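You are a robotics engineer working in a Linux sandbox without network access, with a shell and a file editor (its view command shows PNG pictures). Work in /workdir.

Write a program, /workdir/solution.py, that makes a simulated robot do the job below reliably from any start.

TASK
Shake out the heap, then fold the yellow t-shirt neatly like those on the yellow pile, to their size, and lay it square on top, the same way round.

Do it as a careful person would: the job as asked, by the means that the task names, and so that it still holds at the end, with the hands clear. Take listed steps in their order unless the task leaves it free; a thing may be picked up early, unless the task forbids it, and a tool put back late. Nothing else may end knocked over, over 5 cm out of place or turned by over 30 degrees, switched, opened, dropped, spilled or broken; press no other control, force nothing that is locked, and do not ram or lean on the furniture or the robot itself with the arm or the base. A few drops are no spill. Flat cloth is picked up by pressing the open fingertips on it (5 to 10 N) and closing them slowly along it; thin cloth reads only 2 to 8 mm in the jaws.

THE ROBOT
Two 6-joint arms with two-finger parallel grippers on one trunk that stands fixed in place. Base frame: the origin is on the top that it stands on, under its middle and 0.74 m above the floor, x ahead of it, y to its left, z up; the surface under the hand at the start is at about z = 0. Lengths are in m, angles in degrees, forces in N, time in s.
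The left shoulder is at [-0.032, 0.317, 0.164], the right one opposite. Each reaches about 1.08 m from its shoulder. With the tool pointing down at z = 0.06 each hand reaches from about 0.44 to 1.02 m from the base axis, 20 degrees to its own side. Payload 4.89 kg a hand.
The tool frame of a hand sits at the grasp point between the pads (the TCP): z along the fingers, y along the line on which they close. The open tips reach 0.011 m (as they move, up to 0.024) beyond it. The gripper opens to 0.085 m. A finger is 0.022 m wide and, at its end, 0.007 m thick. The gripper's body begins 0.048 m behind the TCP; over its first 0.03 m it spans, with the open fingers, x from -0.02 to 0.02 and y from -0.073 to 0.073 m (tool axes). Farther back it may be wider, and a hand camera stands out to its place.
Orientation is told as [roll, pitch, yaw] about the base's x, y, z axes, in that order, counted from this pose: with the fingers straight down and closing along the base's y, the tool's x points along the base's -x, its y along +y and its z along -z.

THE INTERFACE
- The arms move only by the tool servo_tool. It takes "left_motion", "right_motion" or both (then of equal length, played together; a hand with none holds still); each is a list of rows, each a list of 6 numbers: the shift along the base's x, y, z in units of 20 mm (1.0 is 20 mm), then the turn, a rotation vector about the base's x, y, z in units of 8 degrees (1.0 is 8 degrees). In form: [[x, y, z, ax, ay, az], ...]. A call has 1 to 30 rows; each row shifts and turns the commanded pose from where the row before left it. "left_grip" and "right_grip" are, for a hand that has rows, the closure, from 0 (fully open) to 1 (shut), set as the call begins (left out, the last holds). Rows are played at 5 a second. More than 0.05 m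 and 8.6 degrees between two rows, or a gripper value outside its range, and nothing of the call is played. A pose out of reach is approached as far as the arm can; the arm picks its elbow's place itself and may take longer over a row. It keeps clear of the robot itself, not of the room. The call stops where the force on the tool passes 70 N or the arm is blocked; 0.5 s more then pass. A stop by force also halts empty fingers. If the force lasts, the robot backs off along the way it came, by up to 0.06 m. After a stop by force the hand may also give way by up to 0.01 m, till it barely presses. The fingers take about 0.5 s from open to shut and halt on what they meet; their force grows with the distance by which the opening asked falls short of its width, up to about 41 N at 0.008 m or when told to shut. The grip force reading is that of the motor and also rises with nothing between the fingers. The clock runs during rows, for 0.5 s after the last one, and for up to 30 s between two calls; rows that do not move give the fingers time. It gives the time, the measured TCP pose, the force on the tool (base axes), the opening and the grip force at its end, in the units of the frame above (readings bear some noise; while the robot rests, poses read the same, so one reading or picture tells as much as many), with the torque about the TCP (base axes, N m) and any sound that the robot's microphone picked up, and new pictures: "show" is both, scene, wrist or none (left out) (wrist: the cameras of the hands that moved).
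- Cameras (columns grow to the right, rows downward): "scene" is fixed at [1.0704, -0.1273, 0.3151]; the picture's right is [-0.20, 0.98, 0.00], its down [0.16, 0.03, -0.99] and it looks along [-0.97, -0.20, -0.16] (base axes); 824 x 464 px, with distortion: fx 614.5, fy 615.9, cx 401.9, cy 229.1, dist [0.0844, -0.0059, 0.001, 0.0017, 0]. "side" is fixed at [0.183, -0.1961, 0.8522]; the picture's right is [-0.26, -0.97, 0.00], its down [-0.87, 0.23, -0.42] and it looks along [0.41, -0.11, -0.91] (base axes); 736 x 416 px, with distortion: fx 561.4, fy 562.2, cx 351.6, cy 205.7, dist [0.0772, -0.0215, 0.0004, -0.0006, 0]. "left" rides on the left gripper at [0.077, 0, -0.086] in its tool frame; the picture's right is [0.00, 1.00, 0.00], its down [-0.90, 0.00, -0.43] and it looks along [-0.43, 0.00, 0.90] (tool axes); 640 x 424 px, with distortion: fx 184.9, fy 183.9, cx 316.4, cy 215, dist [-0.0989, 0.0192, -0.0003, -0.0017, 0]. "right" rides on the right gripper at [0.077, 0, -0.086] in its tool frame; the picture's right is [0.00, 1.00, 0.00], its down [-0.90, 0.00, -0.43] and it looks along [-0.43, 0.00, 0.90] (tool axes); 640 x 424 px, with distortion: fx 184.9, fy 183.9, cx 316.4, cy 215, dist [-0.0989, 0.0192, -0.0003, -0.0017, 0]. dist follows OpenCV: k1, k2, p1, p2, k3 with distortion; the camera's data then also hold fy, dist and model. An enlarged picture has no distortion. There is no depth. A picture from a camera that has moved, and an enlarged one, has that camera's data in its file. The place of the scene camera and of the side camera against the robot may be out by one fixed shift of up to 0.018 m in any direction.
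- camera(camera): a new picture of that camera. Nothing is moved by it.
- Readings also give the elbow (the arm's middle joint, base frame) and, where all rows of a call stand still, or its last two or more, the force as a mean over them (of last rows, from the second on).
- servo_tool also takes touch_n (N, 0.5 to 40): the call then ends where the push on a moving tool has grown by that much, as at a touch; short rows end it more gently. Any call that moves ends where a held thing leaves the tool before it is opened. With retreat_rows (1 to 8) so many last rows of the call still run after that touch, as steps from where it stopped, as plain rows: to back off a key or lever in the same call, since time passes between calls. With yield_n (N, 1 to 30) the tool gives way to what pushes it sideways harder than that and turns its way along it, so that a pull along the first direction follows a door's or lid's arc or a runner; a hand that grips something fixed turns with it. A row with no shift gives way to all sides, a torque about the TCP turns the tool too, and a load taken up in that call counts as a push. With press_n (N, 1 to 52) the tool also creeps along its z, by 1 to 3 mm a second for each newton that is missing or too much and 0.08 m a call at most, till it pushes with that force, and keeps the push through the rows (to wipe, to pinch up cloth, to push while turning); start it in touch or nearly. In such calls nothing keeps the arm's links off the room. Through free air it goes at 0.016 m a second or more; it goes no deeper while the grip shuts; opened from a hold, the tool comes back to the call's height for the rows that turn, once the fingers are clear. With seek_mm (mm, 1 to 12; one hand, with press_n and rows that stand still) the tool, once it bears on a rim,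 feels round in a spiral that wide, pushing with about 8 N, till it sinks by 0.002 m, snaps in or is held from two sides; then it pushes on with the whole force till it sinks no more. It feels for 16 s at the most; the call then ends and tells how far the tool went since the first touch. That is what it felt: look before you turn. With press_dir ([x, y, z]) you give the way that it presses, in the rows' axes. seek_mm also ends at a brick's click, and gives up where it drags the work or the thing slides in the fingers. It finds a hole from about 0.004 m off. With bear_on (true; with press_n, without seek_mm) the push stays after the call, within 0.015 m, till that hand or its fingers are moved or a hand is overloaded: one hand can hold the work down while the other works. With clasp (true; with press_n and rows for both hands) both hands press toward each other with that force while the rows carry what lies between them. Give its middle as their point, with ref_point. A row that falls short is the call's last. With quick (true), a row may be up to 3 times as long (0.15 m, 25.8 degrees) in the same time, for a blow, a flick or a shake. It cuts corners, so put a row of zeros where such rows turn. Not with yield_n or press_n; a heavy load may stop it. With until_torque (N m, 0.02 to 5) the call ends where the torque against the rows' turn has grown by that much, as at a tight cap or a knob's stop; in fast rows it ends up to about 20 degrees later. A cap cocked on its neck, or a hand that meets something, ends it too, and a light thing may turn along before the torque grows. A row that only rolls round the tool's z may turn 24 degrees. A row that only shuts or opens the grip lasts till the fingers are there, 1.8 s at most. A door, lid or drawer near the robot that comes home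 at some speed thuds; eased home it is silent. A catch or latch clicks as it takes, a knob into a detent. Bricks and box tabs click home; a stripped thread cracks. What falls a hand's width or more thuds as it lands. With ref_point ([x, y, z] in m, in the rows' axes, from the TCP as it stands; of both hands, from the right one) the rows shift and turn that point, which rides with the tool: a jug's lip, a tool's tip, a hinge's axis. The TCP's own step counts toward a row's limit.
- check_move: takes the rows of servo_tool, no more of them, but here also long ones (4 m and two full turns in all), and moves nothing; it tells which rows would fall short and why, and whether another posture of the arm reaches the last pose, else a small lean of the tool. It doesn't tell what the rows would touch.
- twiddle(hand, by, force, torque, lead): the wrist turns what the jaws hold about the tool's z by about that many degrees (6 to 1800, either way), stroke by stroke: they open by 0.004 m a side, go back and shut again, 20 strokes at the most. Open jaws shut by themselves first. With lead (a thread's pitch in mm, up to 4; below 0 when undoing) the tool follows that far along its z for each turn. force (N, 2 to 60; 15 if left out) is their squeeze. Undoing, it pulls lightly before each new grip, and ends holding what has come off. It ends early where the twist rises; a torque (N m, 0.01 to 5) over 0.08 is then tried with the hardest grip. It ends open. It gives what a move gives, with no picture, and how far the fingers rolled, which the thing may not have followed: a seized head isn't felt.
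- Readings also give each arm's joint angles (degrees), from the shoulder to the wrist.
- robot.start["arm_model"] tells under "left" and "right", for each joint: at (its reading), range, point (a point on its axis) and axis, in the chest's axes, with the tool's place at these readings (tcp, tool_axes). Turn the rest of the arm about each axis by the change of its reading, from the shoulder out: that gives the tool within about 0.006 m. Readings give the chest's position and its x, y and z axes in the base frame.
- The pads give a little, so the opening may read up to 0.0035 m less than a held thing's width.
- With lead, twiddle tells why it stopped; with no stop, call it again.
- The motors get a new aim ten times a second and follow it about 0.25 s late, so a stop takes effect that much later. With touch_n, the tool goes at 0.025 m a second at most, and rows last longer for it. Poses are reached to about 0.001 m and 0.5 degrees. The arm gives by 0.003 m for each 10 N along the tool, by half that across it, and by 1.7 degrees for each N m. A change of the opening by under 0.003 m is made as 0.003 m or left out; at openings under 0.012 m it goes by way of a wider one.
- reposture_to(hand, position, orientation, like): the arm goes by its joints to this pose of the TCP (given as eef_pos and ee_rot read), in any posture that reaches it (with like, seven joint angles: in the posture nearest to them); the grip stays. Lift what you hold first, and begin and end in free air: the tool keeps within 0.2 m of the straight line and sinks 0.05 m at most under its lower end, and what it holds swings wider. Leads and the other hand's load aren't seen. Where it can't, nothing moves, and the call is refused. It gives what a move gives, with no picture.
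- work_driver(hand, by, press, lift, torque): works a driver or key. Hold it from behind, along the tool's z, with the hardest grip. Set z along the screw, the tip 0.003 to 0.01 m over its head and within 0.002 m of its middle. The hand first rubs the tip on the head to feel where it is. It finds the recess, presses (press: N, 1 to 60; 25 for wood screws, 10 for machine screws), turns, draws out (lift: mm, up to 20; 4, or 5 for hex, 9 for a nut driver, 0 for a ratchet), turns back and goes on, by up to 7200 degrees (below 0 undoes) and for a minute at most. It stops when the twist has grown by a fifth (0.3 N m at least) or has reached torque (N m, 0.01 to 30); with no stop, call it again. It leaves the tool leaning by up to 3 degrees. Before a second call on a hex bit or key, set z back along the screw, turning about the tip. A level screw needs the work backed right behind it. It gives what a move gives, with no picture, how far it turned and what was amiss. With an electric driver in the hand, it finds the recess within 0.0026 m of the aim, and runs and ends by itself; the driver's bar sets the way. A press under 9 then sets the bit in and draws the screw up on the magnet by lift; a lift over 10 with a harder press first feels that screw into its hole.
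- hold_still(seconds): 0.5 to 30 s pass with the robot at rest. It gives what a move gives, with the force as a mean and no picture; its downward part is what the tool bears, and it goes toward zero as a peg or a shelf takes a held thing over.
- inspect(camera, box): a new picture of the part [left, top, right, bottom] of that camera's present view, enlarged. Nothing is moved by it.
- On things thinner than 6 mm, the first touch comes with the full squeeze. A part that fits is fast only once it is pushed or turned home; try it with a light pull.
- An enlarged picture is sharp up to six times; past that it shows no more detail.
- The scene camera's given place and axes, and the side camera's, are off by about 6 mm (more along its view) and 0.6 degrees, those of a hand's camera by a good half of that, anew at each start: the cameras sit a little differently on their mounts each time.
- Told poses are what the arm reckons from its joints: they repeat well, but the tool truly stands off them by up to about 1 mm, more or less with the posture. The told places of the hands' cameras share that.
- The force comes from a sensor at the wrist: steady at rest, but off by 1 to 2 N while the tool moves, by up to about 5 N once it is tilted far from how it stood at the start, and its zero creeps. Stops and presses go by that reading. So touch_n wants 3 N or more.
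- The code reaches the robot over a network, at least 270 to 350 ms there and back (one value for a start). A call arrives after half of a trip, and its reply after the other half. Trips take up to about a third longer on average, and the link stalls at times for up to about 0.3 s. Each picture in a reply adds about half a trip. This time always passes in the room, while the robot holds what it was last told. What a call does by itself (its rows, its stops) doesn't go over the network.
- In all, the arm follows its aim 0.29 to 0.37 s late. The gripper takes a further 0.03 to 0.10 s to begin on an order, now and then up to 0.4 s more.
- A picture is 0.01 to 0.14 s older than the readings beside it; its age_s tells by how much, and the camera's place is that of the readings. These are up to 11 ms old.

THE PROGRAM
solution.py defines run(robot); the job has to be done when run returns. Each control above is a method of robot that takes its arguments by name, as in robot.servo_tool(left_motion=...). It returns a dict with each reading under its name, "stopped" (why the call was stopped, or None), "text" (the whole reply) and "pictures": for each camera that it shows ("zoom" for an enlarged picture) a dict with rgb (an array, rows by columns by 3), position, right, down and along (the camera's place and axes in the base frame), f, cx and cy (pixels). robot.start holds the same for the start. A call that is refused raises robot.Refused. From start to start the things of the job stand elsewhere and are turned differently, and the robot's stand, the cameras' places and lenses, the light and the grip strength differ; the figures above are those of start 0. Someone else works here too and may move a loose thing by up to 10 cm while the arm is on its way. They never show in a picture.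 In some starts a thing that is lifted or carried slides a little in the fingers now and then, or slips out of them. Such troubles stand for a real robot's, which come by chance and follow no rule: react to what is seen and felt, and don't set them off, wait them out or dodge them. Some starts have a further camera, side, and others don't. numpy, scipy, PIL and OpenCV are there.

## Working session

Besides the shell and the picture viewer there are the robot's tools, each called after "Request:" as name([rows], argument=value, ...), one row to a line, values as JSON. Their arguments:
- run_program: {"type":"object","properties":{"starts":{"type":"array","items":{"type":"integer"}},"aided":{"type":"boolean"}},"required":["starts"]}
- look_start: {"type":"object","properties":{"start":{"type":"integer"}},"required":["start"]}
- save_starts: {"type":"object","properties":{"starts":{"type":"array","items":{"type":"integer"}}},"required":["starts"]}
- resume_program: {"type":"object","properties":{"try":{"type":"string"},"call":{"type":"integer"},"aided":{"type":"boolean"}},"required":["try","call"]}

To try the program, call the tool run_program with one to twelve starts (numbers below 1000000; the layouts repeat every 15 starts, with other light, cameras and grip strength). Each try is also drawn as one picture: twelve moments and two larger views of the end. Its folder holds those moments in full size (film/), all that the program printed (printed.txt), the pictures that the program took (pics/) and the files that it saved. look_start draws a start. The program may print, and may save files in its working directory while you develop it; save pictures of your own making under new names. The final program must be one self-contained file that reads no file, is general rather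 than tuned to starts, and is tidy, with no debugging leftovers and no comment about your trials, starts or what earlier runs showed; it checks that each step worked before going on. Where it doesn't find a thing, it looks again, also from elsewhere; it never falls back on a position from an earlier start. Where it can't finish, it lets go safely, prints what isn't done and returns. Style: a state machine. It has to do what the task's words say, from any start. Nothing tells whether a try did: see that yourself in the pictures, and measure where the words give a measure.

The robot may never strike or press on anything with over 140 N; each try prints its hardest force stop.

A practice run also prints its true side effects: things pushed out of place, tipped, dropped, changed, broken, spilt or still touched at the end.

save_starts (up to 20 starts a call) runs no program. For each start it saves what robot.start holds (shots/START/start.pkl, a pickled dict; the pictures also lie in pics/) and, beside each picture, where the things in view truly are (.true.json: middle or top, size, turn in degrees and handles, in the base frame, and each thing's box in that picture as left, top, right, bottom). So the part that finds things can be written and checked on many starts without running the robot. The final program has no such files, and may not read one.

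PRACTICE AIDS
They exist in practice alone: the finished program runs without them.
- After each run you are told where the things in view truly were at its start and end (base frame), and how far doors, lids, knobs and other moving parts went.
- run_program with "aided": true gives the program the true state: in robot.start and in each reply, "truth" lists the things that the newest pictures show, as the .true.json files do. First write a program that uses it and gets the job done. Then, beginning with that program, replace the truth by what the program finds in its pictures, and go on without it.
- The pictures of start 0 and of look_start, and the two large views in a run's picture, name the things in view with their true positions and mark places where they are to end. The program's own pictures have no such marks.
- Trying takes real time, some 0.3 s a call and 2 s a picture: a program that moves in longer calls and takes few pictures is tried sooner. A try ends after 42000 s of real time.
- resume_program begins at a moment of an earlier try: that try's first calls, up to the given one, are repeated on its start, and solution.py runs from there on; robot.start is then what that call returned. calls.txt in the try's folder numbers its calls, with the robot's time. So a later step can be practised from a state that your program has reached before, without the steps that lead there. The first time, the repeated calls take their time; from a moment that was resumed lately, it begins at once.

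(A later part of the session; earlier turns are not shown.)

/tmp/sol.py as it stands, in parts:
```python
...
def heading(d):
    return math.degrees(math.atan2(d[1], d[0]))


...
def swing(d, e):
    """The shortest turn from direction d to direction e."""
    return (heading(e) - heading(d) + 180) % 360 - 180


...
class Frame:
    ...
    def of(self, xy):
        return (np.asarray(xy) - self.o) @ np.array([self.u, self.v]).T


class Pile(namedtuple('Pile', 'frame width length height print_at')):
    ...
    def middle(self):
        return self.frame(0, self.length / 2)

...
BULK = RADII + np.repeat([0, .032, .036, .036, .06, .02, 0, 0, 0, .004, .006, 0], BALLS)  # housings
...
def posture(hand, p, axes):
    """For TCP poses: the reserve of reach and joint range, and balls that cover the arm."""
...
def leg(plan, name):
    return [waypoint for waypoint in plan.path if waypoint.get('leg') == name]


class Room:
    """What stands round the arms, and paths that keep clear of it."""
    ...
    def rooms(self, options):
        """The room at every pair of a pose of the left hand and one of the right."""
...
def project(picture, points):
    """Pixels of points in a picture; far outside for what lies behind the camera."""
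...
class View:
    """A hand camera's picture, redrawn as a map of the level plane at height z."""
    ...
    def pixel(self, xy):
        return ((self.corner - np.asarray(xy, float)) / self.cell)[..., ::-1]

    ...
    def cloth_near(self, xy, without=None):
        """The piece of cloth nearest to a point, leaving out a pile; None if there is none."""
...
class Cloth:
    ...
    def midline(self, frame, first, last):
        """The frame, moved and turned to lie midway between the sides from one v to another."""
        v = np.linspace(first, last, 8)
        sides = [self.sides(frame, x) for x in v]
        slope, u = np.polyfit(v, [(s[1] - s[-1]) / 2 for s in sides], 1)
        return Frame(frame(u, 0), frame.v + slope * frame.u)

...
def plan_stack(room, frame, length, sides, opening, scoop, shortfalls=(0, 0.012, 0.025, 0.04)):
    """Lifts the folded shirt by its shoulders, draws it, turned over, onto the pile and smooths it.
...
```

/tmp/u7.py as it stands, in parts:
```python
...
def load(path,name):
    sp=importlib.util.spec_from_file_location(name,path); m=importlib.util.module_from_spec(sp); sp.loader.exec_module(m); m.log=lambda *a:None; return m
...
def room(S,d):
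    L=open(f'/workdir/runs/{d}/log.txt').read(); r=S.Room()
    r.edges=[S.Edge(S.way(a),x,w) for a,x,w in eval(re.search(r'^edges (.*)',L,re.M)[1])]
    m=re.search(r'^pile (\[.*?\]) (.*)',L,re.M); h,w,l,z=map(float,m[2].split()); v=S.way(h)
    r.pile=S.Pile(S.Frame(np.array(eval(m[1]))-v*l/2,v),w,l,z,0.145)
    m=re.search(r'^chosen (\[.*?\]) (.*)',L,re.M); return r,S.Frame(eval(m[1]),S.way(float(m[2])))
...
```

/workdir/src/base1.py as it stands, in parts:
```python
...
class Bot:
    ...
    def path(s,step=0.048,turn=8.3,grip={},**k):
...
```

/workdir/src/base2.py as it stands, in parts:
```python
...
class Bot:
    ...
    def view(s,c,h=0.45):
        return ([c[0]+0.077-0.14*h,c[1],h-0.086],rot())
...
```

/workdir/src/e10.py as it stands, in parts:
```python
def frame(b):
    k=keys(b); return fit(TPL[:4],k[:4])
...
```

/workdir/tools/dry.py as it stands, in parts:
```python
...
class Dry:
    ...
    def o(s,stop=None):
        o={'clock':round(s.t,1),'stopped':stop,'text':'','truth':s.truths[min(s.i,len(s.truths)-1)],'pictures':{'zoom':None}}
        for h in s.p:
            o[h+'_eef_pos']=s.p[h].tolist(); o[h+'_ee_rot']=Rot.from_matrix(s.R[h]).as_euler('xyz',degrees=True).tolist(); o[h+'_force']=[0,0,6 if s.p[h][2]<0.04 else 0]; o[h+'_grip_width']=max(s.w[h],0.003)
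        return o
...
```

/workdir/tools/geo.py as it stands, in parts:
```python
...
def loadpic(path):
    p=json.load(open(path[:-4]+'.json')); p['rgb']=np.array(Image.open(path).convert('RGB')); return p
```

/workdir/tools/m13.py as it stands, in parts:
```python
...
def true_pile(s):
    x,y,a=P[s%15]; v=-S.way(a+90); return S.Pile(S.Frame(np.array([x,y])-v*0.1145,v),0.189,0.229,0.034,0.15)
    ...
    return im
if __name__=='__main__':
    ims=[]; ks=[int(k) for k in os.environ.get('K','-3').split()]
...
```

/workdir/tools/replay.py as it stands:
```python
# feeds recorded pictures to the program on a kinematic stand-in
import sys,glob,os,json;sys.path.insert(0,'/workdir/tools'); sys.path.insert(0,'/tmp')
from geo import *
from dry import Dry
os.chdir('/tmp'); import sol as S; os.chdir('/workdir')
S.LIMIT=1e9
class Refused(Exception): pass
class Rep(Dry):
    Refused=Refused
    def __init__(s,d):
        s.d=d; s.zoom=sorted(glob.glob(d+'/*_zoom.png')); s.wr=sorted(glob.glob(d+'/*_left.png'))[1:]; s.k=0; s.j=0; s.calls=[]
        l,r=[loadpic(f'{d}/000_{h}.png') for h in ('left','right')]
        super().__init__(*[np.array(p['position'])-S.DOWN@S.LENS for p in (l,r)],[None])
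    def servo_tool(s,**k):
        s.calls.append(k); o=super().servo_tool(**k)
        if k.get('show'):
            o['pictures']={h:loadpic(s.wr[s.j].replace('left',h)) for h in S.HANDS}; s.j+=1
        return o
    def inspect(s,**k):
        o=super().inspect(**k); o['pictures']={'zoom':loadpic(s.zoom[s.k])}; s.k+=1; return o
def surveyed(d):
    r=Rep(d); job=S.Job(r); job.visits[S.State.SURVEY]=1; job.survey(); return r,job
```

```bash
cd /workdir; cp prog_v7/solution_031.py solution.py; cut -c1-520 runs/032_start375/log.txt
```

```text
#1 t=3.1  l=[0.48,-0.032,0.31] [0,0,0] w=0.0851 F=[0,0,0] r=[0.48,-0.395,0.274] [0,0,0] w=0.0851 F=[0,0,0]
#2 t=7.1  l=[0.42,0.1,0.28] [0,0,0] w=0.0851 F=[0,0,0] r=[0.492,-0.164,0.448] [-11,6,-2] w=0.0851 F=[0,0,0]
#3 t=10.4  l=[0.222,-0.147,0.023] [0,0,12] w=0.0347 F=[0,0,0] r=[0.508,-0.072,0.024] [0,0,11] w=0.0353 F=[1,0,0]
#4 t=13.3  l=[0.243,-0.217,0.034] [36,12,20] w=0.0347 F=[1,-1,3] r=[0.54,-0.201,0.036] [21,13,18] w=0.0356 F=[0,1,1]
#5 t=15.0  l=[0.255,-0.234,0.084] [36,12,20] w=0.0316 F=[1,0,0] r=[0.551,-0.211,0.093] [21,13,18] w=0.0325 F=[0,1,1]
margin 0.0077
#6 t=16.2  l=[0.255,-0.234,0.096] [36,12,20] w=0.0316 F=[0,-1,0] r=[0.551,-0.211,0.116] [21,13,18] w=0.0851 F=[0,1,0]
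   TEXT ['left hand out of reach, approached as far as the arm can: row 1 (row 1: the arm would meet the other arm; short by 0.015 m and 0.0 degrees)']
TROUBLE the left arm fell short 0.0091
clock: 16.2
left_eef_pos: [0.2551, -0.2338, 0.0964]
left_ee_rot: [36.1, 12.4, 20.1]
left_force: [0.3, -0.7, -0.1]
left_moment: [0.06, 0.07, -0.04]
left_grip_width: 0.0316
left_finger_force: 0.0
left_joint angles: [60.5, 54.6, 0.0, 44.5, 61.5, 85.7, 75.1]
left_elbow: [0.2239, 0.115, 0.4111]
left hand out of reach, approached as far as the arm can: row 1 (row 1: the arm would meet the other arm; short by 0.015 m and 0.0 degrees)
right_eef_pos: [0.5507, -0.2108, 0.1159]
right_ee_rot: [20.7, 13.2, 18.2]
right_force: [-0.1, 0.8, 0.3]
right_moment: [-0.11, -0.04, -0.01]
right_grip_width: 0.0851
right_finger_force: 0.0
right_joint angles: [1.0, 18.7, 0.0, 101.7, 101.7, 74.1, -17.4]
right_elbow: [0.196, -0.4112, 0.5671]
left joints allow a turn about the tool's z of: [250.0, -100.0]
right joints allow a turn about the tool's z of: [190.0, -150.0]
chest position: [-0.0001, -0.0001, 0.164]
chest axes: [[1.0, 0.0, 0.0], [0.0, 1.0, 0.0], [0.0, 0.0, 1.0]]
#7 t=17.4  l=[0.255,-0.234,0.131] [36,12,20] w=0.0316 F=[0,-1,-1] r=[0.551,-0.211,0.14] [21,13,18] w=0.0851 F=[0,1,1]
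   TEXT ['left hand out of reach, approached as far as the arm can: row 1 (row 1: the arm would meet the other arm; short by 0.01 m and 0.0 degrees)']
TROUBLE the left arm fell short 0.0083
clock: 17.4
left_eef_pos: [0.2547, -0.2339, 0.1307]
left_ee_rot: [36.0, 12.3, 20.1]
left_force: [0.3, -0.8, -0.6]
left_moment: [0.1, 0.08, -0.03]
left_grip_width: 0.0316
left_finger_force: 0.1
left_joint angles: [60.5, 53.6, 0.0, 41.2, 57.3, 85.7, 75.1]
left_elbow: [0.2219, 0.1189, 0.4161]
left hand out of reach, approached as far as the arm can: row 1 (row 1: the arm would meet the other arm; short by 0.01 m and 0.0 degrees)
right_eef_pos: [0.5506, -0.2109, 0.14]
right_ee_rot: [20.7, 13.2, 18.2]
right_force: [-0.1, 1.2, 0.6]
right_moment: [-0.18, -0.04, 0.01]
right_grip_width: 0.0851
right_finger_force: 0.2
right_joint angles: [1.0, 17.1, 0.0, 99.9, 98.3, 74.1, -17.4]
right_elbow: [0.1849, -0.4109, 0.57]
left joints allow a turn about the tool's z of: [250.0, -100.0]
right joints allow a turn about the tool's z of: [190.0, -150.0]
chest position: [-0.0001, -0.0001, 0.164]
chest axes: [[1.0, 0.0, 0.0], [0.0, 1.0, 0.0], [0.0, 0.0, 1.0]]
#8 t=18.5  l=[0.255,-0.234,0.131] [36,12,20] w=0.0316 F=[0,-1,-1] r=[0.551,-0.211,0.14] [21,13,18] w=0.0851 F=[-1,1,1]
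   TEXT ['left hand out of reach, approached as far as the arm can: row 1 (row 1: the arm would meet the other arm; short by 0.009 m and 0.0 degrees)']
TROUBLE the left arm fell short 0.0076
clock: 18.5
left_eef_pos: [0.2548, -0.234, 0.1307]
left_ee_rot: [36.1, 12.4, 20.1]
left_force: [0.5, -0.8, -0.8]
left_moment: [0.11, 0.12, 0.0]
left_grip_width: 0.0316
left_finger_force: 0.0
left_joint angles: [60.5, 53.7, 0.0, 41.0, 57.1, 85.7, 75.1]
left_elbow: [0.2231, 0.1179, 0.4161]
left hand out of reach, approached as far as the arm can: row 1 (row 1: the arm would meet the other arm; short by 0.009 m and 0.0 degrees)
right_eef_pos: [0.5506, -0.2108, 0.1399]
right_ee_rot: [20.7, 13.2, 18.2]
right_force: [-0.7, 1.1, 0.8]
right_moment: [-0.17, -0.13, -0.02]
right_grip_width: 0.0851
right_finger_force: 0.1
right_joint angles: [1.0, 17.1, 0.0, 99.8, 98.2, 74.1, -17.4]
right_elbow: [0.1849, -0.4109, 0.57]
left joints allow a turn about the tool's z of: [250.0, -100.0]
right joints allow a turn about the tool's z of: [190.0, -150.0]
chest position: [-0.0001, -0.0001, 0.164]
chest axes: [[1.0, 0.0, 0.0], [0.0, 1.0, 0.0], [0.0, 0.0, 1.0]]
CHECK both up 5 every row is in reach
CHECK both up 1x5 every row is in reach
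CHECK left [1. 0. 0.] 0.01 left hand would fall short: row 1 (row 1: the arm would meet the other arm; short by 0.01 m and 0.0 degrees; no clear posture reaches the last pose from here; it does with the tool turned by [-14.0, -5.0, 3.0] degrees about the base axes)
CHECK left [1. 0. 0.] 0.04 left hand would fall short: row 1 (row 1: the arm would meet the other arm; short by 0.04 m and 0.0 degrees; no clear posture reaches the last pose from here; it does with the tool turned by [-14.0, -5.0, 3.0] degrees about the base axes)
CHECK left [0. 1. 0.] 0.01 every row is in reach
CHECK left [0. 1. 0.] 0.04 every row is in reach
CHECK left [0. 0. 1.] 0.01 left hand would fall short: row 1 (row 1: the arm would meet the other arm; short by 0.01 m and 0.0 degrees; no clear posture reaches the last pose from here; it does with the tool turned by [-14.0, -5.0, 3.0] degrees about the base axes)
CHECK left [0. 0. 1.] 0.04 left hand would fall short: row 1 (row 1: the arm would meet the other arm; short by 0.04 m and 0.0 degrees; another posture of the arm reaches the last pose)
CHECK left [-1. -0. -0.] 0.01 every row is in reach
CHECK left [-1. -0. -0.] 0.04 every row is in reach
CHECK left [-0. -1. -0.] 0.01 left hand would fall short: row 1 (row 1: the arm would meet the other arm; short by 0.01 m and 0.0 degrees; no clear posture reaches the last pose from here; it does with the tool turned by [-14.0, -5.0, 3.0] degrees about the base axes)
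CHECK left [-0. -1. -0.] 0.04 left hand would fall short: row 1 (row 1: the arm would meet the other arm; short by 0.04 m and 0.0 degrees; no clear posture reaches the last pose from here; it does with the tool turned by [-14.0, -5.0, 3.0] degrees about the base axes)
CHECK left [-0. -0. -1.] 0.01 every row is in reach
CHECK left [-0. -0. -1.] 0.04 every row is in reach
CHECK right [1. 0. 0.] 0.01 every row is in reach
CHECK right [1. 0. 0.] 0.04 every row is in reach
CHECK right [0. 1. 0.] 0.01 right hand would fall short: row 1 (row 1: the arm would meet the other arm; short by 0.01 m and 0.0 degrees; no clear posture reaches the last pose from here; it does with the tool turned by [-12.0, 6.0, 6.0] degrees about the base axes)
CHECK right [0. 1. 0.] 0.04 right hand would fall short: row 1 (row 1: the arm would meet the other arm; short by 0.04 m and 0.0 degrees; no clear posture reaches the last pose from here; it does with the tool turned by [-12.0, 6.0, 6.0] degrees about the base axes)
CHECK right [0. 0. 1.] 0.01 every row is in reach
CHECK right [0. 0. 1.] 0.04 every row is in reach
CHECK right [-1. -0. -0.] 0.01 right hand would fall short: row 1 (row 1: the arm would meet the other arm; short by 0.01 m and 0.0 degrees; no clear posture reaches the last pose from here; it does with the tool turned by [-12.0, 6.0, 6.0] degrees about the base axes)
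CHECK right [-1. -0. -0.] 0.04 right hand would fall short: row 1 (row 1: the arm would meet the other arm; short by 0.04 m and 0.0 degrees; no clear posture reaches the last pose from here; it does with the tool turned by [-3.0, 14.0, 5.0] degrees about the base axes)
CHECK right [-0. -1. -0.] 0.01 every row is in reach
CHECK right [-0. -1. -0.] 0.04 every row is in reach
CHECK right [-0. -0. -1.] 0.01 right hand would fall short: row 1 (row 1: the arm would meet the other arm; short by 0.009 m and 0.0 degrees; no clear posture reaches the last pose from here; it does with the tool turned by [-12.0, 6.0, 6.0] degrees about the base axes)
CHECK right [-0. -0. -1.] 0.04 right hand would fall short: row 1 (row 1: the arm would meet the other arm; short by 0.039 m and 0.0 degrees; another posture of the arm reaches the last pose)
#9 t=28.0  l=[0.255,-0.234,0.133] [36,12,20] w=0.0316 F=[1,-1,0] r=[0.551,-0.211,0.14] [21,13,18] w=0.0851 F=[0,1,1]
   TEXT ['left hand out of reach, approached as far as the arm can: row 1 (row 1: the arm would meet the other arm; short by 0.007 m and 0.0 degrees)']
small steps ok 0.0077
#10 t=31.4  l=[0.42,0.3,0.281] [0,0,0] w=0.0316 F=[0,0,0] r=[0.525,-0.246,0.439] [0,13,0] w=0.0851 F=[0,0,0]
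rest ok
```

```bash
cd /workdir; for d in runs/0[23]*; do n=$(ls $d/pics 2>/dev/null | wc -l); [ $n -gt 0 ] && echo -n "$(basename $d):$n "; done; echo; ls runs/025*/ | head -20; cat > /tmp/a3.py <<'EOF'
import sys; sys.path.insert(0,'/workdir/tools')
from replay import *
from numpy.linalg import norm
def P(p,e): return np.array([p]),(S.Rotation.from_euler('xyz',e,degrees=True).as_matrix()@S.DOWN)[None]
link=np.repeat(np.arange(12),S.BALLS)
for l,r in [((0.2548,-0.234,0.1307),(0.5506,-0.2108,0.1399)),((0.2551,-0.2338,0.0964),(0.5507,-0.2108,0.1159))]:
    a=S.posture('left',*P(l,(36.1,12.4,20.1)))[1][0]; b=S.posture('right',*P(r,(20.7,13.2,18.2)))[1][0]
    g=norm(a[:,None]-b,axis=2)-S.BULK[:,None]-S.BULK-0.012
    for k in np.argsort(g.ravel())[:5]:
        i,j=np.unravel_index(k,g.shape); print(i,link[i],j,link[j],g[i,j].round(4),a[i].round(3),b[j].round(3))
    print()
EOF
python /tmp/a3.py; grep -h "TEXT" runs/02[4-9]*/log.txt | cut -c1-200 | sed 's/[0-9.]\+//g' | sort | uniq -c | sort -rn | head
```

```text
031_start360:100 031_start361:92 031_start362:60 031_start363:62 031_start364:62 031_start365:122 031_start367:60 031_start369:60 031_start371:62 031_start373:60 031_start374:70 031_start375:102 032_start375:8 
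runs/025_start150/:
calls.txt
film.png
log.txt
printed.txt
solution.py

runs/025_start157/:
calls.txt
film.png
log.txt
printed.txt
solution.py

runs/025_start165/:
calls.txt
film.png
log.txt
printed.txt
solution.py
26 5 31 7 0.0076 [ 0.415 -0.222  0.383] [ 0.522 -0.278  0.396]
40 9 8 2 0.0121 [ 0.216 -0.308  0.223] [ 0.093 -0.281  0.28 ]
26 5 30 6 0.0157 [ 0.415 -0.222  0.383] [ 0.532 -0.278  0.392]
27 6 31 7 0.016 [ 0.432 -0.212  0.383] [ 0.522 -0.278  0.396]
40 9 7 2 0.0171 [ 0.216 -0.308  0.223] [ 0.075 -0.282  0.222]

26 5 31 7 0.0091 [ 0.415 -0.222  0.349] [ 0.522 -0.278  0.372]
26 5 30 6 0.0169 [ 0.415 -0.222  0.349] [ 0.532 -0.278  0.368]
27 6 31 7 0.0177 [ 0.433 -0.212  0.349] [ 0.522 -0.278  0.372]
40 9 7 2 0.0196 [ 0.216 -0.308  0.189] [ 0.077 -0.282  0.222]
27 6 30 6 0.0247 [ 0.433 -0.212  0.349] [ 0.532 -0.278  0.368]

     11    TEXT ['left hand out of reach, approached as far as the arm can: row  (row : the arm would meet the other arm; short by  m and  degrees)']
      3    TEXT ["right hand out of reach, approached as far as the arm can: row  (row : the arm can't take that pose from this posture; short by  m and  degrees)"]
      2    TEXT ["left hand out of reach, approached as far as the arm can: row  (row : the arm would meet the robot's body; short by  m and  degrees)"]
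      1    TEXT ['right hand out of reach, approached as far as the arm can: row  (row : the arm would meet the other arm; short by  m and  degrees)']
      1    TEXT ['left hand out of reach, approached as far as the arm can: row  (row : joint  at its end ( is at the shoulder); short by  m and  degrees)']
```

```bash
cd /workdir; for s in 362 364 367 369 371 373 374; do mkdir -p keep/$s; cp -n runs/031_start$s/pics/* keep/$s/; done; python tools/m13.py view/z1.png 031_start360 031_start361 031_start362 031_start363 031_start364 031_start365 031_start367 031_start369 031_start371 031_start373 031_start374
```

```text
360 past true pile edges, cm (side, collar, side, fold) [ 1.2  1.4 -0.7 -0.3] size [19.4 24.1] fill 0.92
361 past true pile edges, cm (side, collar, side, fold) [ 1.2 -0.9 -0.   0.9] size [20.1 22.8] fill 0.91
362 past true pile edges, cm (side, collar, side, fold) [-0.1 -0.7  1.1 -0. ] size [19.9 22.2] fill 0.93
363 past true pile edges, cm (side, collar, side, fold) [-0.6 -2.   0.5  0.2] size [18.8 21.1] fill 0.96
364 past true pile edges, cm (side, collar, side, fold) [ 0.5 -1.5  0.5 -0.4] size [19.8 21. ] fill 0.93
365 past true pile edges, cm (side, collar, side, fold) [-0.1 -1.3  0.5 -0.2] size [19.3 21.4] fill 0.93
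367 past true pile edges, cm (side, collar, side, fold) [ 0.1  0.1  0.1 -0.5] size [19.1 22.5] fill 0.93
369 past true pile edges, cm (side, collar, side, fold) [ 0.9  0.2  0.2 -0.2] size [20.  22.9] fill 0.93
371 past true pile edges, cm (side, collar, side, fold) [ 1.1 -1.6  0.4  1.4] size [20.4 22.7] fill 0.91
373 past true pile edges, cm (side, collar, side, fold) [ 1.3 -0.6  0.3  0.9] size [20.5 23.2] fill 0.92
374 past true pile edges, cm (side, collar, side, fold) [ 0.9 -0.7  1.3  0.5] size [21.1 22.7] fill 0.94
```

View /workdir/view/z1.png

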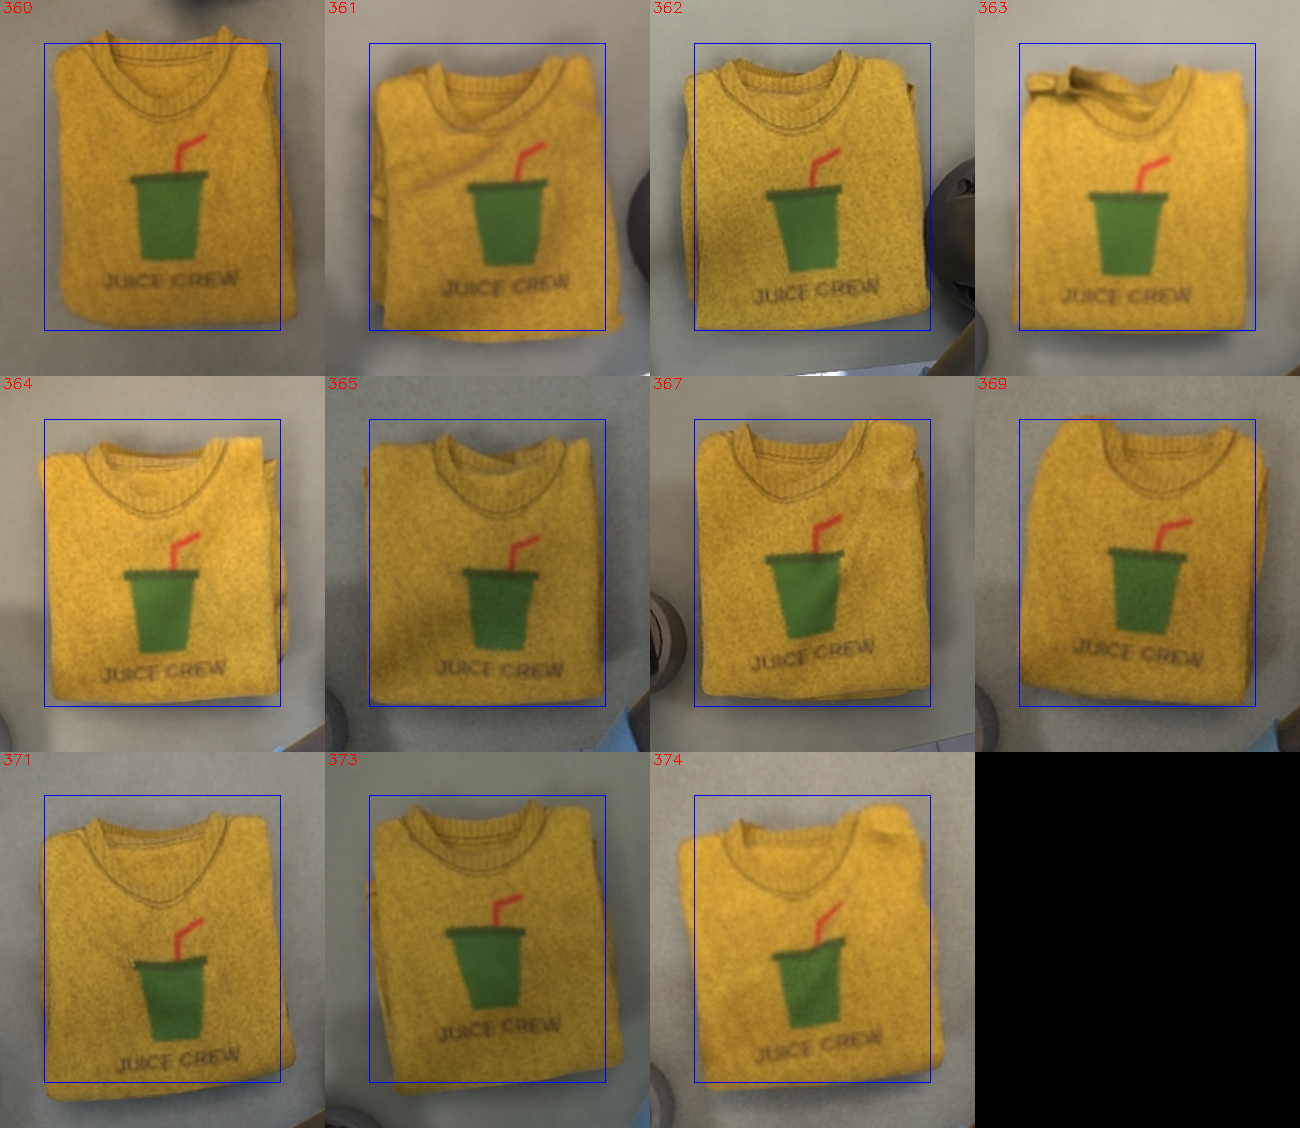

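```bash
cd /workdir; cat > /tmp/a4.py <<'EOF'
import sys; sys.path.insert(0,'/workdir/tools')
from replay import *
import pickle
from scipy import ndimage
from m13 import true_pile
out={}
for s in (360,361,362,363,364,365,367,369,371,373,374):
    r,job=surveyed(f'keep/{s}')
    out[s]=(job.room.pile,job.arms.offsets,job.room.edges,job.site)
    print(s,job.room.pile.middle.round(3),round(job.room.pile.width,3),round(job.room.pile.length,3),round(job.room.pile.print_at,3),job.site.o.round(3),round(S.heading(job.site.v)),flush=True)
pickle.dump(out,open('/workdir/keep/rooms.pkl','wb'))
EOF
time python /tmp/a4.py
```

```text
360 [0.188 0.098] 0.185 0.226 0.154 [ 0.66  -0.215] -168
361 [ 0.152 -0.223] 0.181 0.218 0.146 [0.245 0.008] 0
362 [ 0.117 -0.234] 0.184 0.217 0.145 [0.226 0.042] -6
363 [ 0.132 -0.175] 0.18 0.217 0.145 [0.235 0.053] 2
364 [ 0.155 -0.192] 0.176 0.214 0.142 [0.235 0.08 ] 0
365 [ 0.118 -0.189] 0.179 0.216 0.144 [0.225 0.088] 3
367 [ 0.021 -0.175] 0.181 0.218 0.145 [0.135 0.069] -3
369 [ 0.129 -0.194] 0.181 0.219 0.146 [0.225 0.079] -2
371 [ 0.14  -0.184] 0.181 0.216 0.144 [0.227 0.003] 7
373 [ 0.144 -0.187] 0.18 0.216 0.144 [0.226 0.053] 5
374 [ 0.132 -0.174] 0.18 0.216 0.144 [0.235 0.04 ] 0
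real	4m45.609s
user	4m14.940s
sys	0m23.069s
```

```bash
cd /workdir; cat > /tmp/a5.py <<'EOF'
import sys; sys.path.insert(0,'/workdir/tools')
from replay import *
import pickle
from scipy import ndimage
from m13 import upright
R=pickle.load(open('keep/rooms.pkl','rb'))
ims=[]
def fix(p,off):
    return p
for s,(pile,off,_,_) in R.items():
    fs=sorted(glob.glob(f'keep/{s}/*_zoom.png'))
    row=[]
    for k in (-3,-2,-1):
        p=loadpic(fs[k])
        c=S.View(p,pile.middle,pile.top+0.018,0.3).cloth_near(pile.middle); view=c.view
        shade=view.rgb[...,:2].sum(-1); clo=ndimage.grey_closing(shade,size=9)
        uv=pile.frame.of(view.xy); u,v=uv[...,0],uv[...,1]
        ratio=shade/clo
        old=c.mask&(abs(u)<0.07)&(v>0.015)&(v<0.08)
        new=(c.depth>0.002)&(v<0.08)
        row.append([int(((ratio<t)&m).sum()*4) for m,t in ((old,.72),(new,.72),(new,.62),(new,.55))])
        if k==-3:
            res=0.0008
            U,V=np.meshgrid(np.arange(0.13,-0.13,-res),np.arange(-0.035,0.265,res)); px=view.pixel(pile.frame(U,V)).astype(np.float32)
            g=np.clip((ratio-0.5)*510,0,255)*(c.depth>0)
            im=cv2.remap(g.astype(np.uint8),px,None,cv2.INTER_LINEAR); cv2.putText(im,str(s),(2,12),0,.5,255); ims.append(im)
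    print(s,row)
ims.append(0*ims[0])
Image.fromarray(np.vstack([np.hstack(ims[i:i+4]) for i in range(0,12,4)])).save('view/z2.png')
EOF
python /tmp/a5.py; grep -H "creased" runs/029*/log.txt | cut -c1-80
```

```text
360 [[0, 32, 0, 0], [96, 472, 204, 96], [0, 0, 0, 0]]
361 [[0, 0, 0, 0], [72, 108, 28, 0], [0, 0, 0, 0]]
362 [[0, 4, 0, 0], [68, 232, 68, 12], [0, 4, 0, 0]]
363 [[260, 320, 148, 44], [124, 132, 80, 44], [384, 464, 220, 92]]
364 [[0, 0, 0, 0], [0, 28, 8, 4], [0, 0, 0, 0]]
365 [[0, 0, 0, 0], [84, 124, 24, 0], [0, 0, 0, 0]]
367 [[0, 0, 0, 0], [4, 16, 0, 0], [0, 0, 0, 0]]
369 [[0, 0, 0, 0], [0, 0, 0, 0], [0, 0, 0, 0]]
371 [[0, 0, 0, 0], [40, 52, 0, 0], [0, 0, 0, 0]]
373 [[0, 0, 0, 0], [36, 64, 4, 0], [0, 0, 0, 0]]
374 [[0, 0, 0, 0], [60, 68, 8, 0], [0, 8, 0, 0]]
runs/029_start301/log.txt:   creased 0.0 0.0
runs/029_start302/log.txt:   creased 0.0 0.0
runs/029_start303/log.txt:   creased 0.0 0.0
runs/029_start306/log.txt:   creased 0.0 0.0
runs/029_start307/log.txt:   creased 0.0 0.0
runs/029_start308/log.txt:   creased 0.0 0.0
runs/029_start310/log.txt:   creased 0.0 0.0
runs/029_start314/log.txt:   creased 0.0 0.0
runs/029_start317/log.txt:   creased 0.0 0.0
runs/029_start322/log.txt:   creased 0.0 0.0/tmp/a5.py:18: RuntimeWarning: invalid value encountered in divide
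  ratio=shade/clo
/tmp/a5.py:26: RuntimeWarning: invalid value encountered in cast
  im=cv2.remap(g.astype(np.uint8),px,None,cv2.INTER_LINEAR); cv2.putText(im,str(s),(2,12),0,.5,255); ims.append(im)
```

View /workdir/view/z2.png

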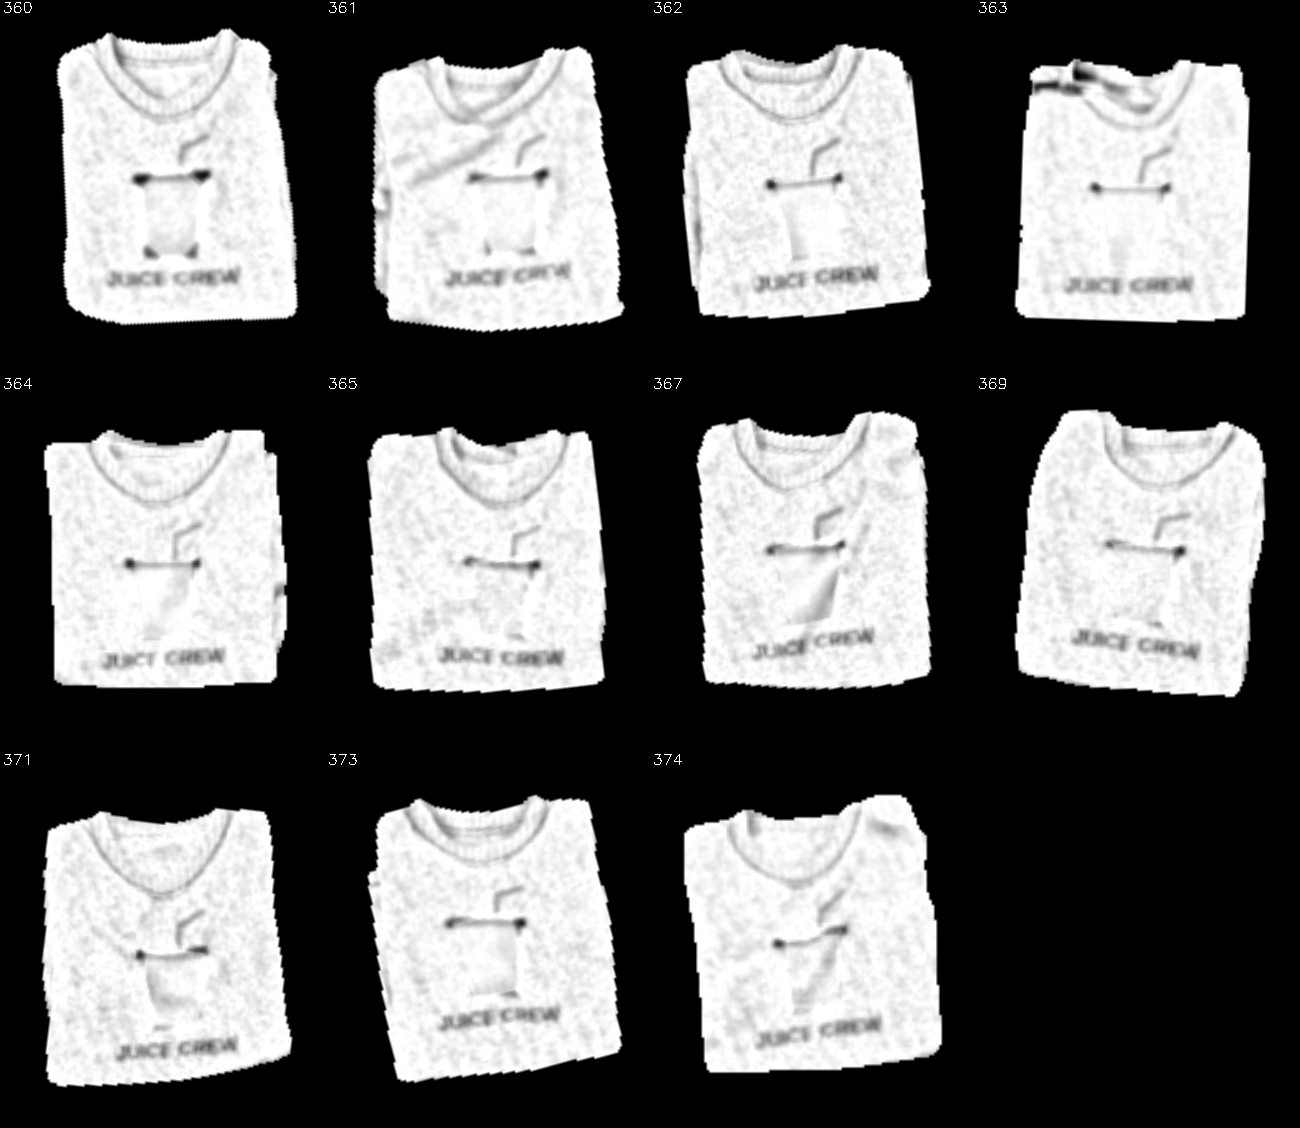

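```bash
cd /workdir; cat > /tmp/a6.py <<'EOF'
import sys; sys.path.insert(0,'/workdir/tools')
from replay import *
import pickle
from m13 import true_pile
R=pickle.load(open('keep/rooms.pkl','rb'))
def fixed(f,off):
    p=loadpic(f); best=None
    # which hand: unknown, take the mean of the two offsets' candidates by side
    return p
for s,(pile,off,edges,site) in R.items():
    fs=sorted(glob.glob(f'keep/{s}/*_zoom.png'))
    p=loadpic(fs[-3]); c=S.View(p,pile.middle,pile.top+0.018,0.3).cloth_near(pile.middle)
    uv=pile.frame.of(c.outline); e=np.r_[uv.min(0),uv.max(0)]-[-pile.width/2,0,pile.width/2,pile.length]
    u,v=pile.frame.of(c.print.mean(0))
    f=c.midline(pile.frame,0.05,0.19)
    room=S.Room(); room.pile,room.edges=pile,edges
    plan=S.plan_stack(room,site,pile.length+0.025,{1:pile.width/2,-1:pile.width/2},0.064,10)
    lay=S.leg(plan,'lay')
    def lean(w,h):
        z=-w[h][1][:,2]; return np.degrees(np.arctan2([z[:2]@-pile.frame.v,z[:2]@pile.frame.u],z[2])).round().astype(int).tolist()
    def tip(w,h): return (pile.frame.of((w[h][0]+S.TIP*w[h][1][:,2])[:2])*1000).round().astype(int).tolist()
    print(s,(e*1000).round().astype(int),'print',round(u*1000),round((v-pile.print_at)*1000),'skew',round(S.swing(pile.frame.v,f.v),1),'true',round(S.swing(true_pile(s).frame.v,f.v),1),'cost',round(plan.cost,3),{h:np.round(np.array(off[h])*1000).tolist() for h in off})
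    for h in S.HANDS: print('      ',h,[(tip(w,h),lean(w,h)) for w in (lay[0],lay[len(lay)//2],lay[-1])])
EOF
time python /tmp/a6.py
```

```text
360 [-14 -13  -9  -2] print -7 -18 skew 3.8 true 4.0 cost 0.027 {'left': [2.0, 6.0], 'right': [4.0, 1.0]}
       left [([-72, 252], [15, 0]), ([-72, 157], [18, 0]), ([-72, 68], [20, 0])]
       right [([72, 252], [15, 0]), ([72, 157], [18, 0]), ([72, 67], [20, 0])]
361 [-18   3   1  11] print -17 -11 skew 3.6 true 3.1 cost 0.025 {'left': [1.0, -2.0], 'right': [-0.0, 3.0]}
       left [([71, 245], [0, 0]), ([71, 154], [-10, 29]), ([71, 68], [28, 33])]
       right [([-71, 245], [0, 0]), ([-71, 154], [-10, 29]), ([-71, 68], [28, 33])]
362 [-2  1 12  2] print 4 -7 skew 2.6 true 2.6 cost 0.122 {'left': [2.0, -0.0], 'right': [-1.0, -2.0]}
       left [([82, 243], [32, 34]), ([102, 153], [4, 44]), ([77, 68], [45, 55])]
       right [([-40, 243], [0, 15]), ([-20, 153], [-8, 14]), ([-45, 67], [45, 21])]
363 [ 1 13  7  4] print 6 -3 skew -1.8 true -1.9 cost 0.029 {'left': [1.0, -2.0], 'right': [-3.0, 5.0]}
       left [([70, 244], [15, 0]), ([76, 153], [23, 16]), ([70, 68], [45, 0])]
       right [([-60, 244], [0, 0]), ([-54, 153], [22, 16]), ([-60, 68], [45, 0])]
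364 [-10   9   6  -1] print 0 -1 skew 1.6 true 2.6 cost 0.017 {'left': [4.0, 3.0], 'right': [2.0, -1.0]}
       left [([68, 240], [15, 31]), ([68, 152], [22, 32]), ([68, 68], [45, 0])]
       right [([-68, 240], [15, 31]), ([-68, 152], [22, 32]), ([-68, 67], [45, 0])]
365 [-4  6  6  2] print -10 -2 skew 1.5 true 1.7 cost 0.026 {'left': [3.0, 5.0], 'right': [-3.0, -0.0]}
       left [([69, 242], [15, 16]), ([75, 152], [7, 15]), ([69, 67], [45, 21])]
       right [([-59, 242], [15, 16]), ([-53, 152], [7, 15]), ([-59, 67], [45, 21])]
367 [-3 -6  2 -3] print 3 -15 skew 1.5 true 2.0 cost 0.072 {'left': [-1.0, 2.0], 'right': [0.0, 0.0]}
       left [([70, 244], [15, -31]), ([70, 153], [22, 0]), ([70, 68], [45, 55])]
       right [([-70, 244], [15, -31]), ([-70, 153], [-8, 14]), ([-70, 68], [26, 47])]
369 [-11  -7   7   2] print -4 -16 skew -5.8 true -5.1 cost 0.031 {'left': [2.0, 6.0], 'right': [9.0, 1.0]}
       left [([71, 245], [15, 16]), ([71, 154], [6, 30]), ([71, 68], [45, 0])]
       right [([-71, 245], [0, 15]), ([-71, 154], [6, 30]), ([-71, 68], [45, 0])]
371 [-12  11   5  15] print -9 10 skew 3.4 true 4.5 cost 0.04 {'left': [-2.0, 4.0], 'right': [-2.0, 2.0]}
       left [([71, 243], [48, 39]), ([86, 153], [22, 16]), ([71, 68], [45, 0])]
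       right [([-51, 243], [32, 34]), ([-36, 153], [22, 16]), ([-51, 68], [45, 0])]
373 [-16   0   5  12] print -2 -17 skew 6.4 true 6.9 cost 0.018 {'left': [-2.0, -1.0], 'right': [1.0, 1.0]}
       left [([70, 243], [15, 16]), ([70, 153], [22, 32]), ([70, 67], [45, 21])]
       right [([-70, 243], [15, 16]), ([-70, 153], [22, 32]), ([-70, 68], [45, 21])]
374 [-12   0  12   4] print 0 -3 skew 5.6 true 6.6 cost 0.02 {'left': [4.0, 5.0], 'right': [-2.0, 3.0]}
       left [([70, 242], [15, 16]), ([76, 153], [22, 16]), ([70, 68], [45, 0])]
       right [([-60, 242], [15, 16]), ([-54, 153], [22, 16]), ([-60, 68], [45, 0])]
real	0m52.425s
user	0m46.493s
sys	0m5.256s
```

```bash
cd /workdir; cat > /tmp/a7.py <<'EOF'
import sys; sys.path.insert(0,'/workdir/tools')
from replay import *
import pickle
R=pickle.load(open('keep/rooms.pkl','rb'))
def site_view(s,k,v1=0.5,res=0.0012,z=0.008):
    pile,off,edges,site=R[s]
    fs=sorted(glob.glob(f'keep/{s}/*_zoom.png')); p=loadpic(fs[k])
    u,v=np.meshgrid(np.arange(0.15,-0.15,-res),np.arange(-0.06,v1,res)); xy=site(u,v)
    im=cv2.remap(p['rgb'],S.project(p,np.dstack([xy,0*u+z])),None,cv2.INTER_LINEAR)
    cv2.putText(im,f'{s} {k}',(2,12),0,.5,(255,0,0)); return im
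if __name__=='__main__':
    rows=[]
    S1=(361,362,363,364,365,367,369,371,373,374)
    a=[site_view(s,-6) for s in S1]; b=[site_view(s,-5,0.3) for s in S1]
    Image.fromarray(np.vstack([np.hstack(a[:5]),np.hstack(b[:5])])).save('view/z1.png')
    Image.fromarray(np.vstack([np.hstack(a[5:]),np.hstack(b[5:])])).save('view/z2.png')
EOF
python /tmp/a7.py; for s in 361 362 363 364 365 367 369 371 373 374; do echo $s; cat runs/031_start$s/printed.txt; done
```

```text
361
The shirt is folded and lies on the pile.
362
The shirt is folded and lies on the pile.
363
The shirt is folded and lies on the pile.
364
The shirt is folded and lies on the pile.
365
SHAKE: the cloth is not in the fingers
FLATTEN: stopped in row 12 (right hand): the held thing left the tool; the commanded pose is now the measured one
The shirt is folded and lies on the pile.
367
The shirt is folded and lies on the pile.
369
The shirt is folded and lies on the pile.
371
The shirt is folded and lies on the pile.
373
The shirt is folded and lies on the pile.
374
STACK: not all layers came up
The shirt is folded and lies on the pile.
```

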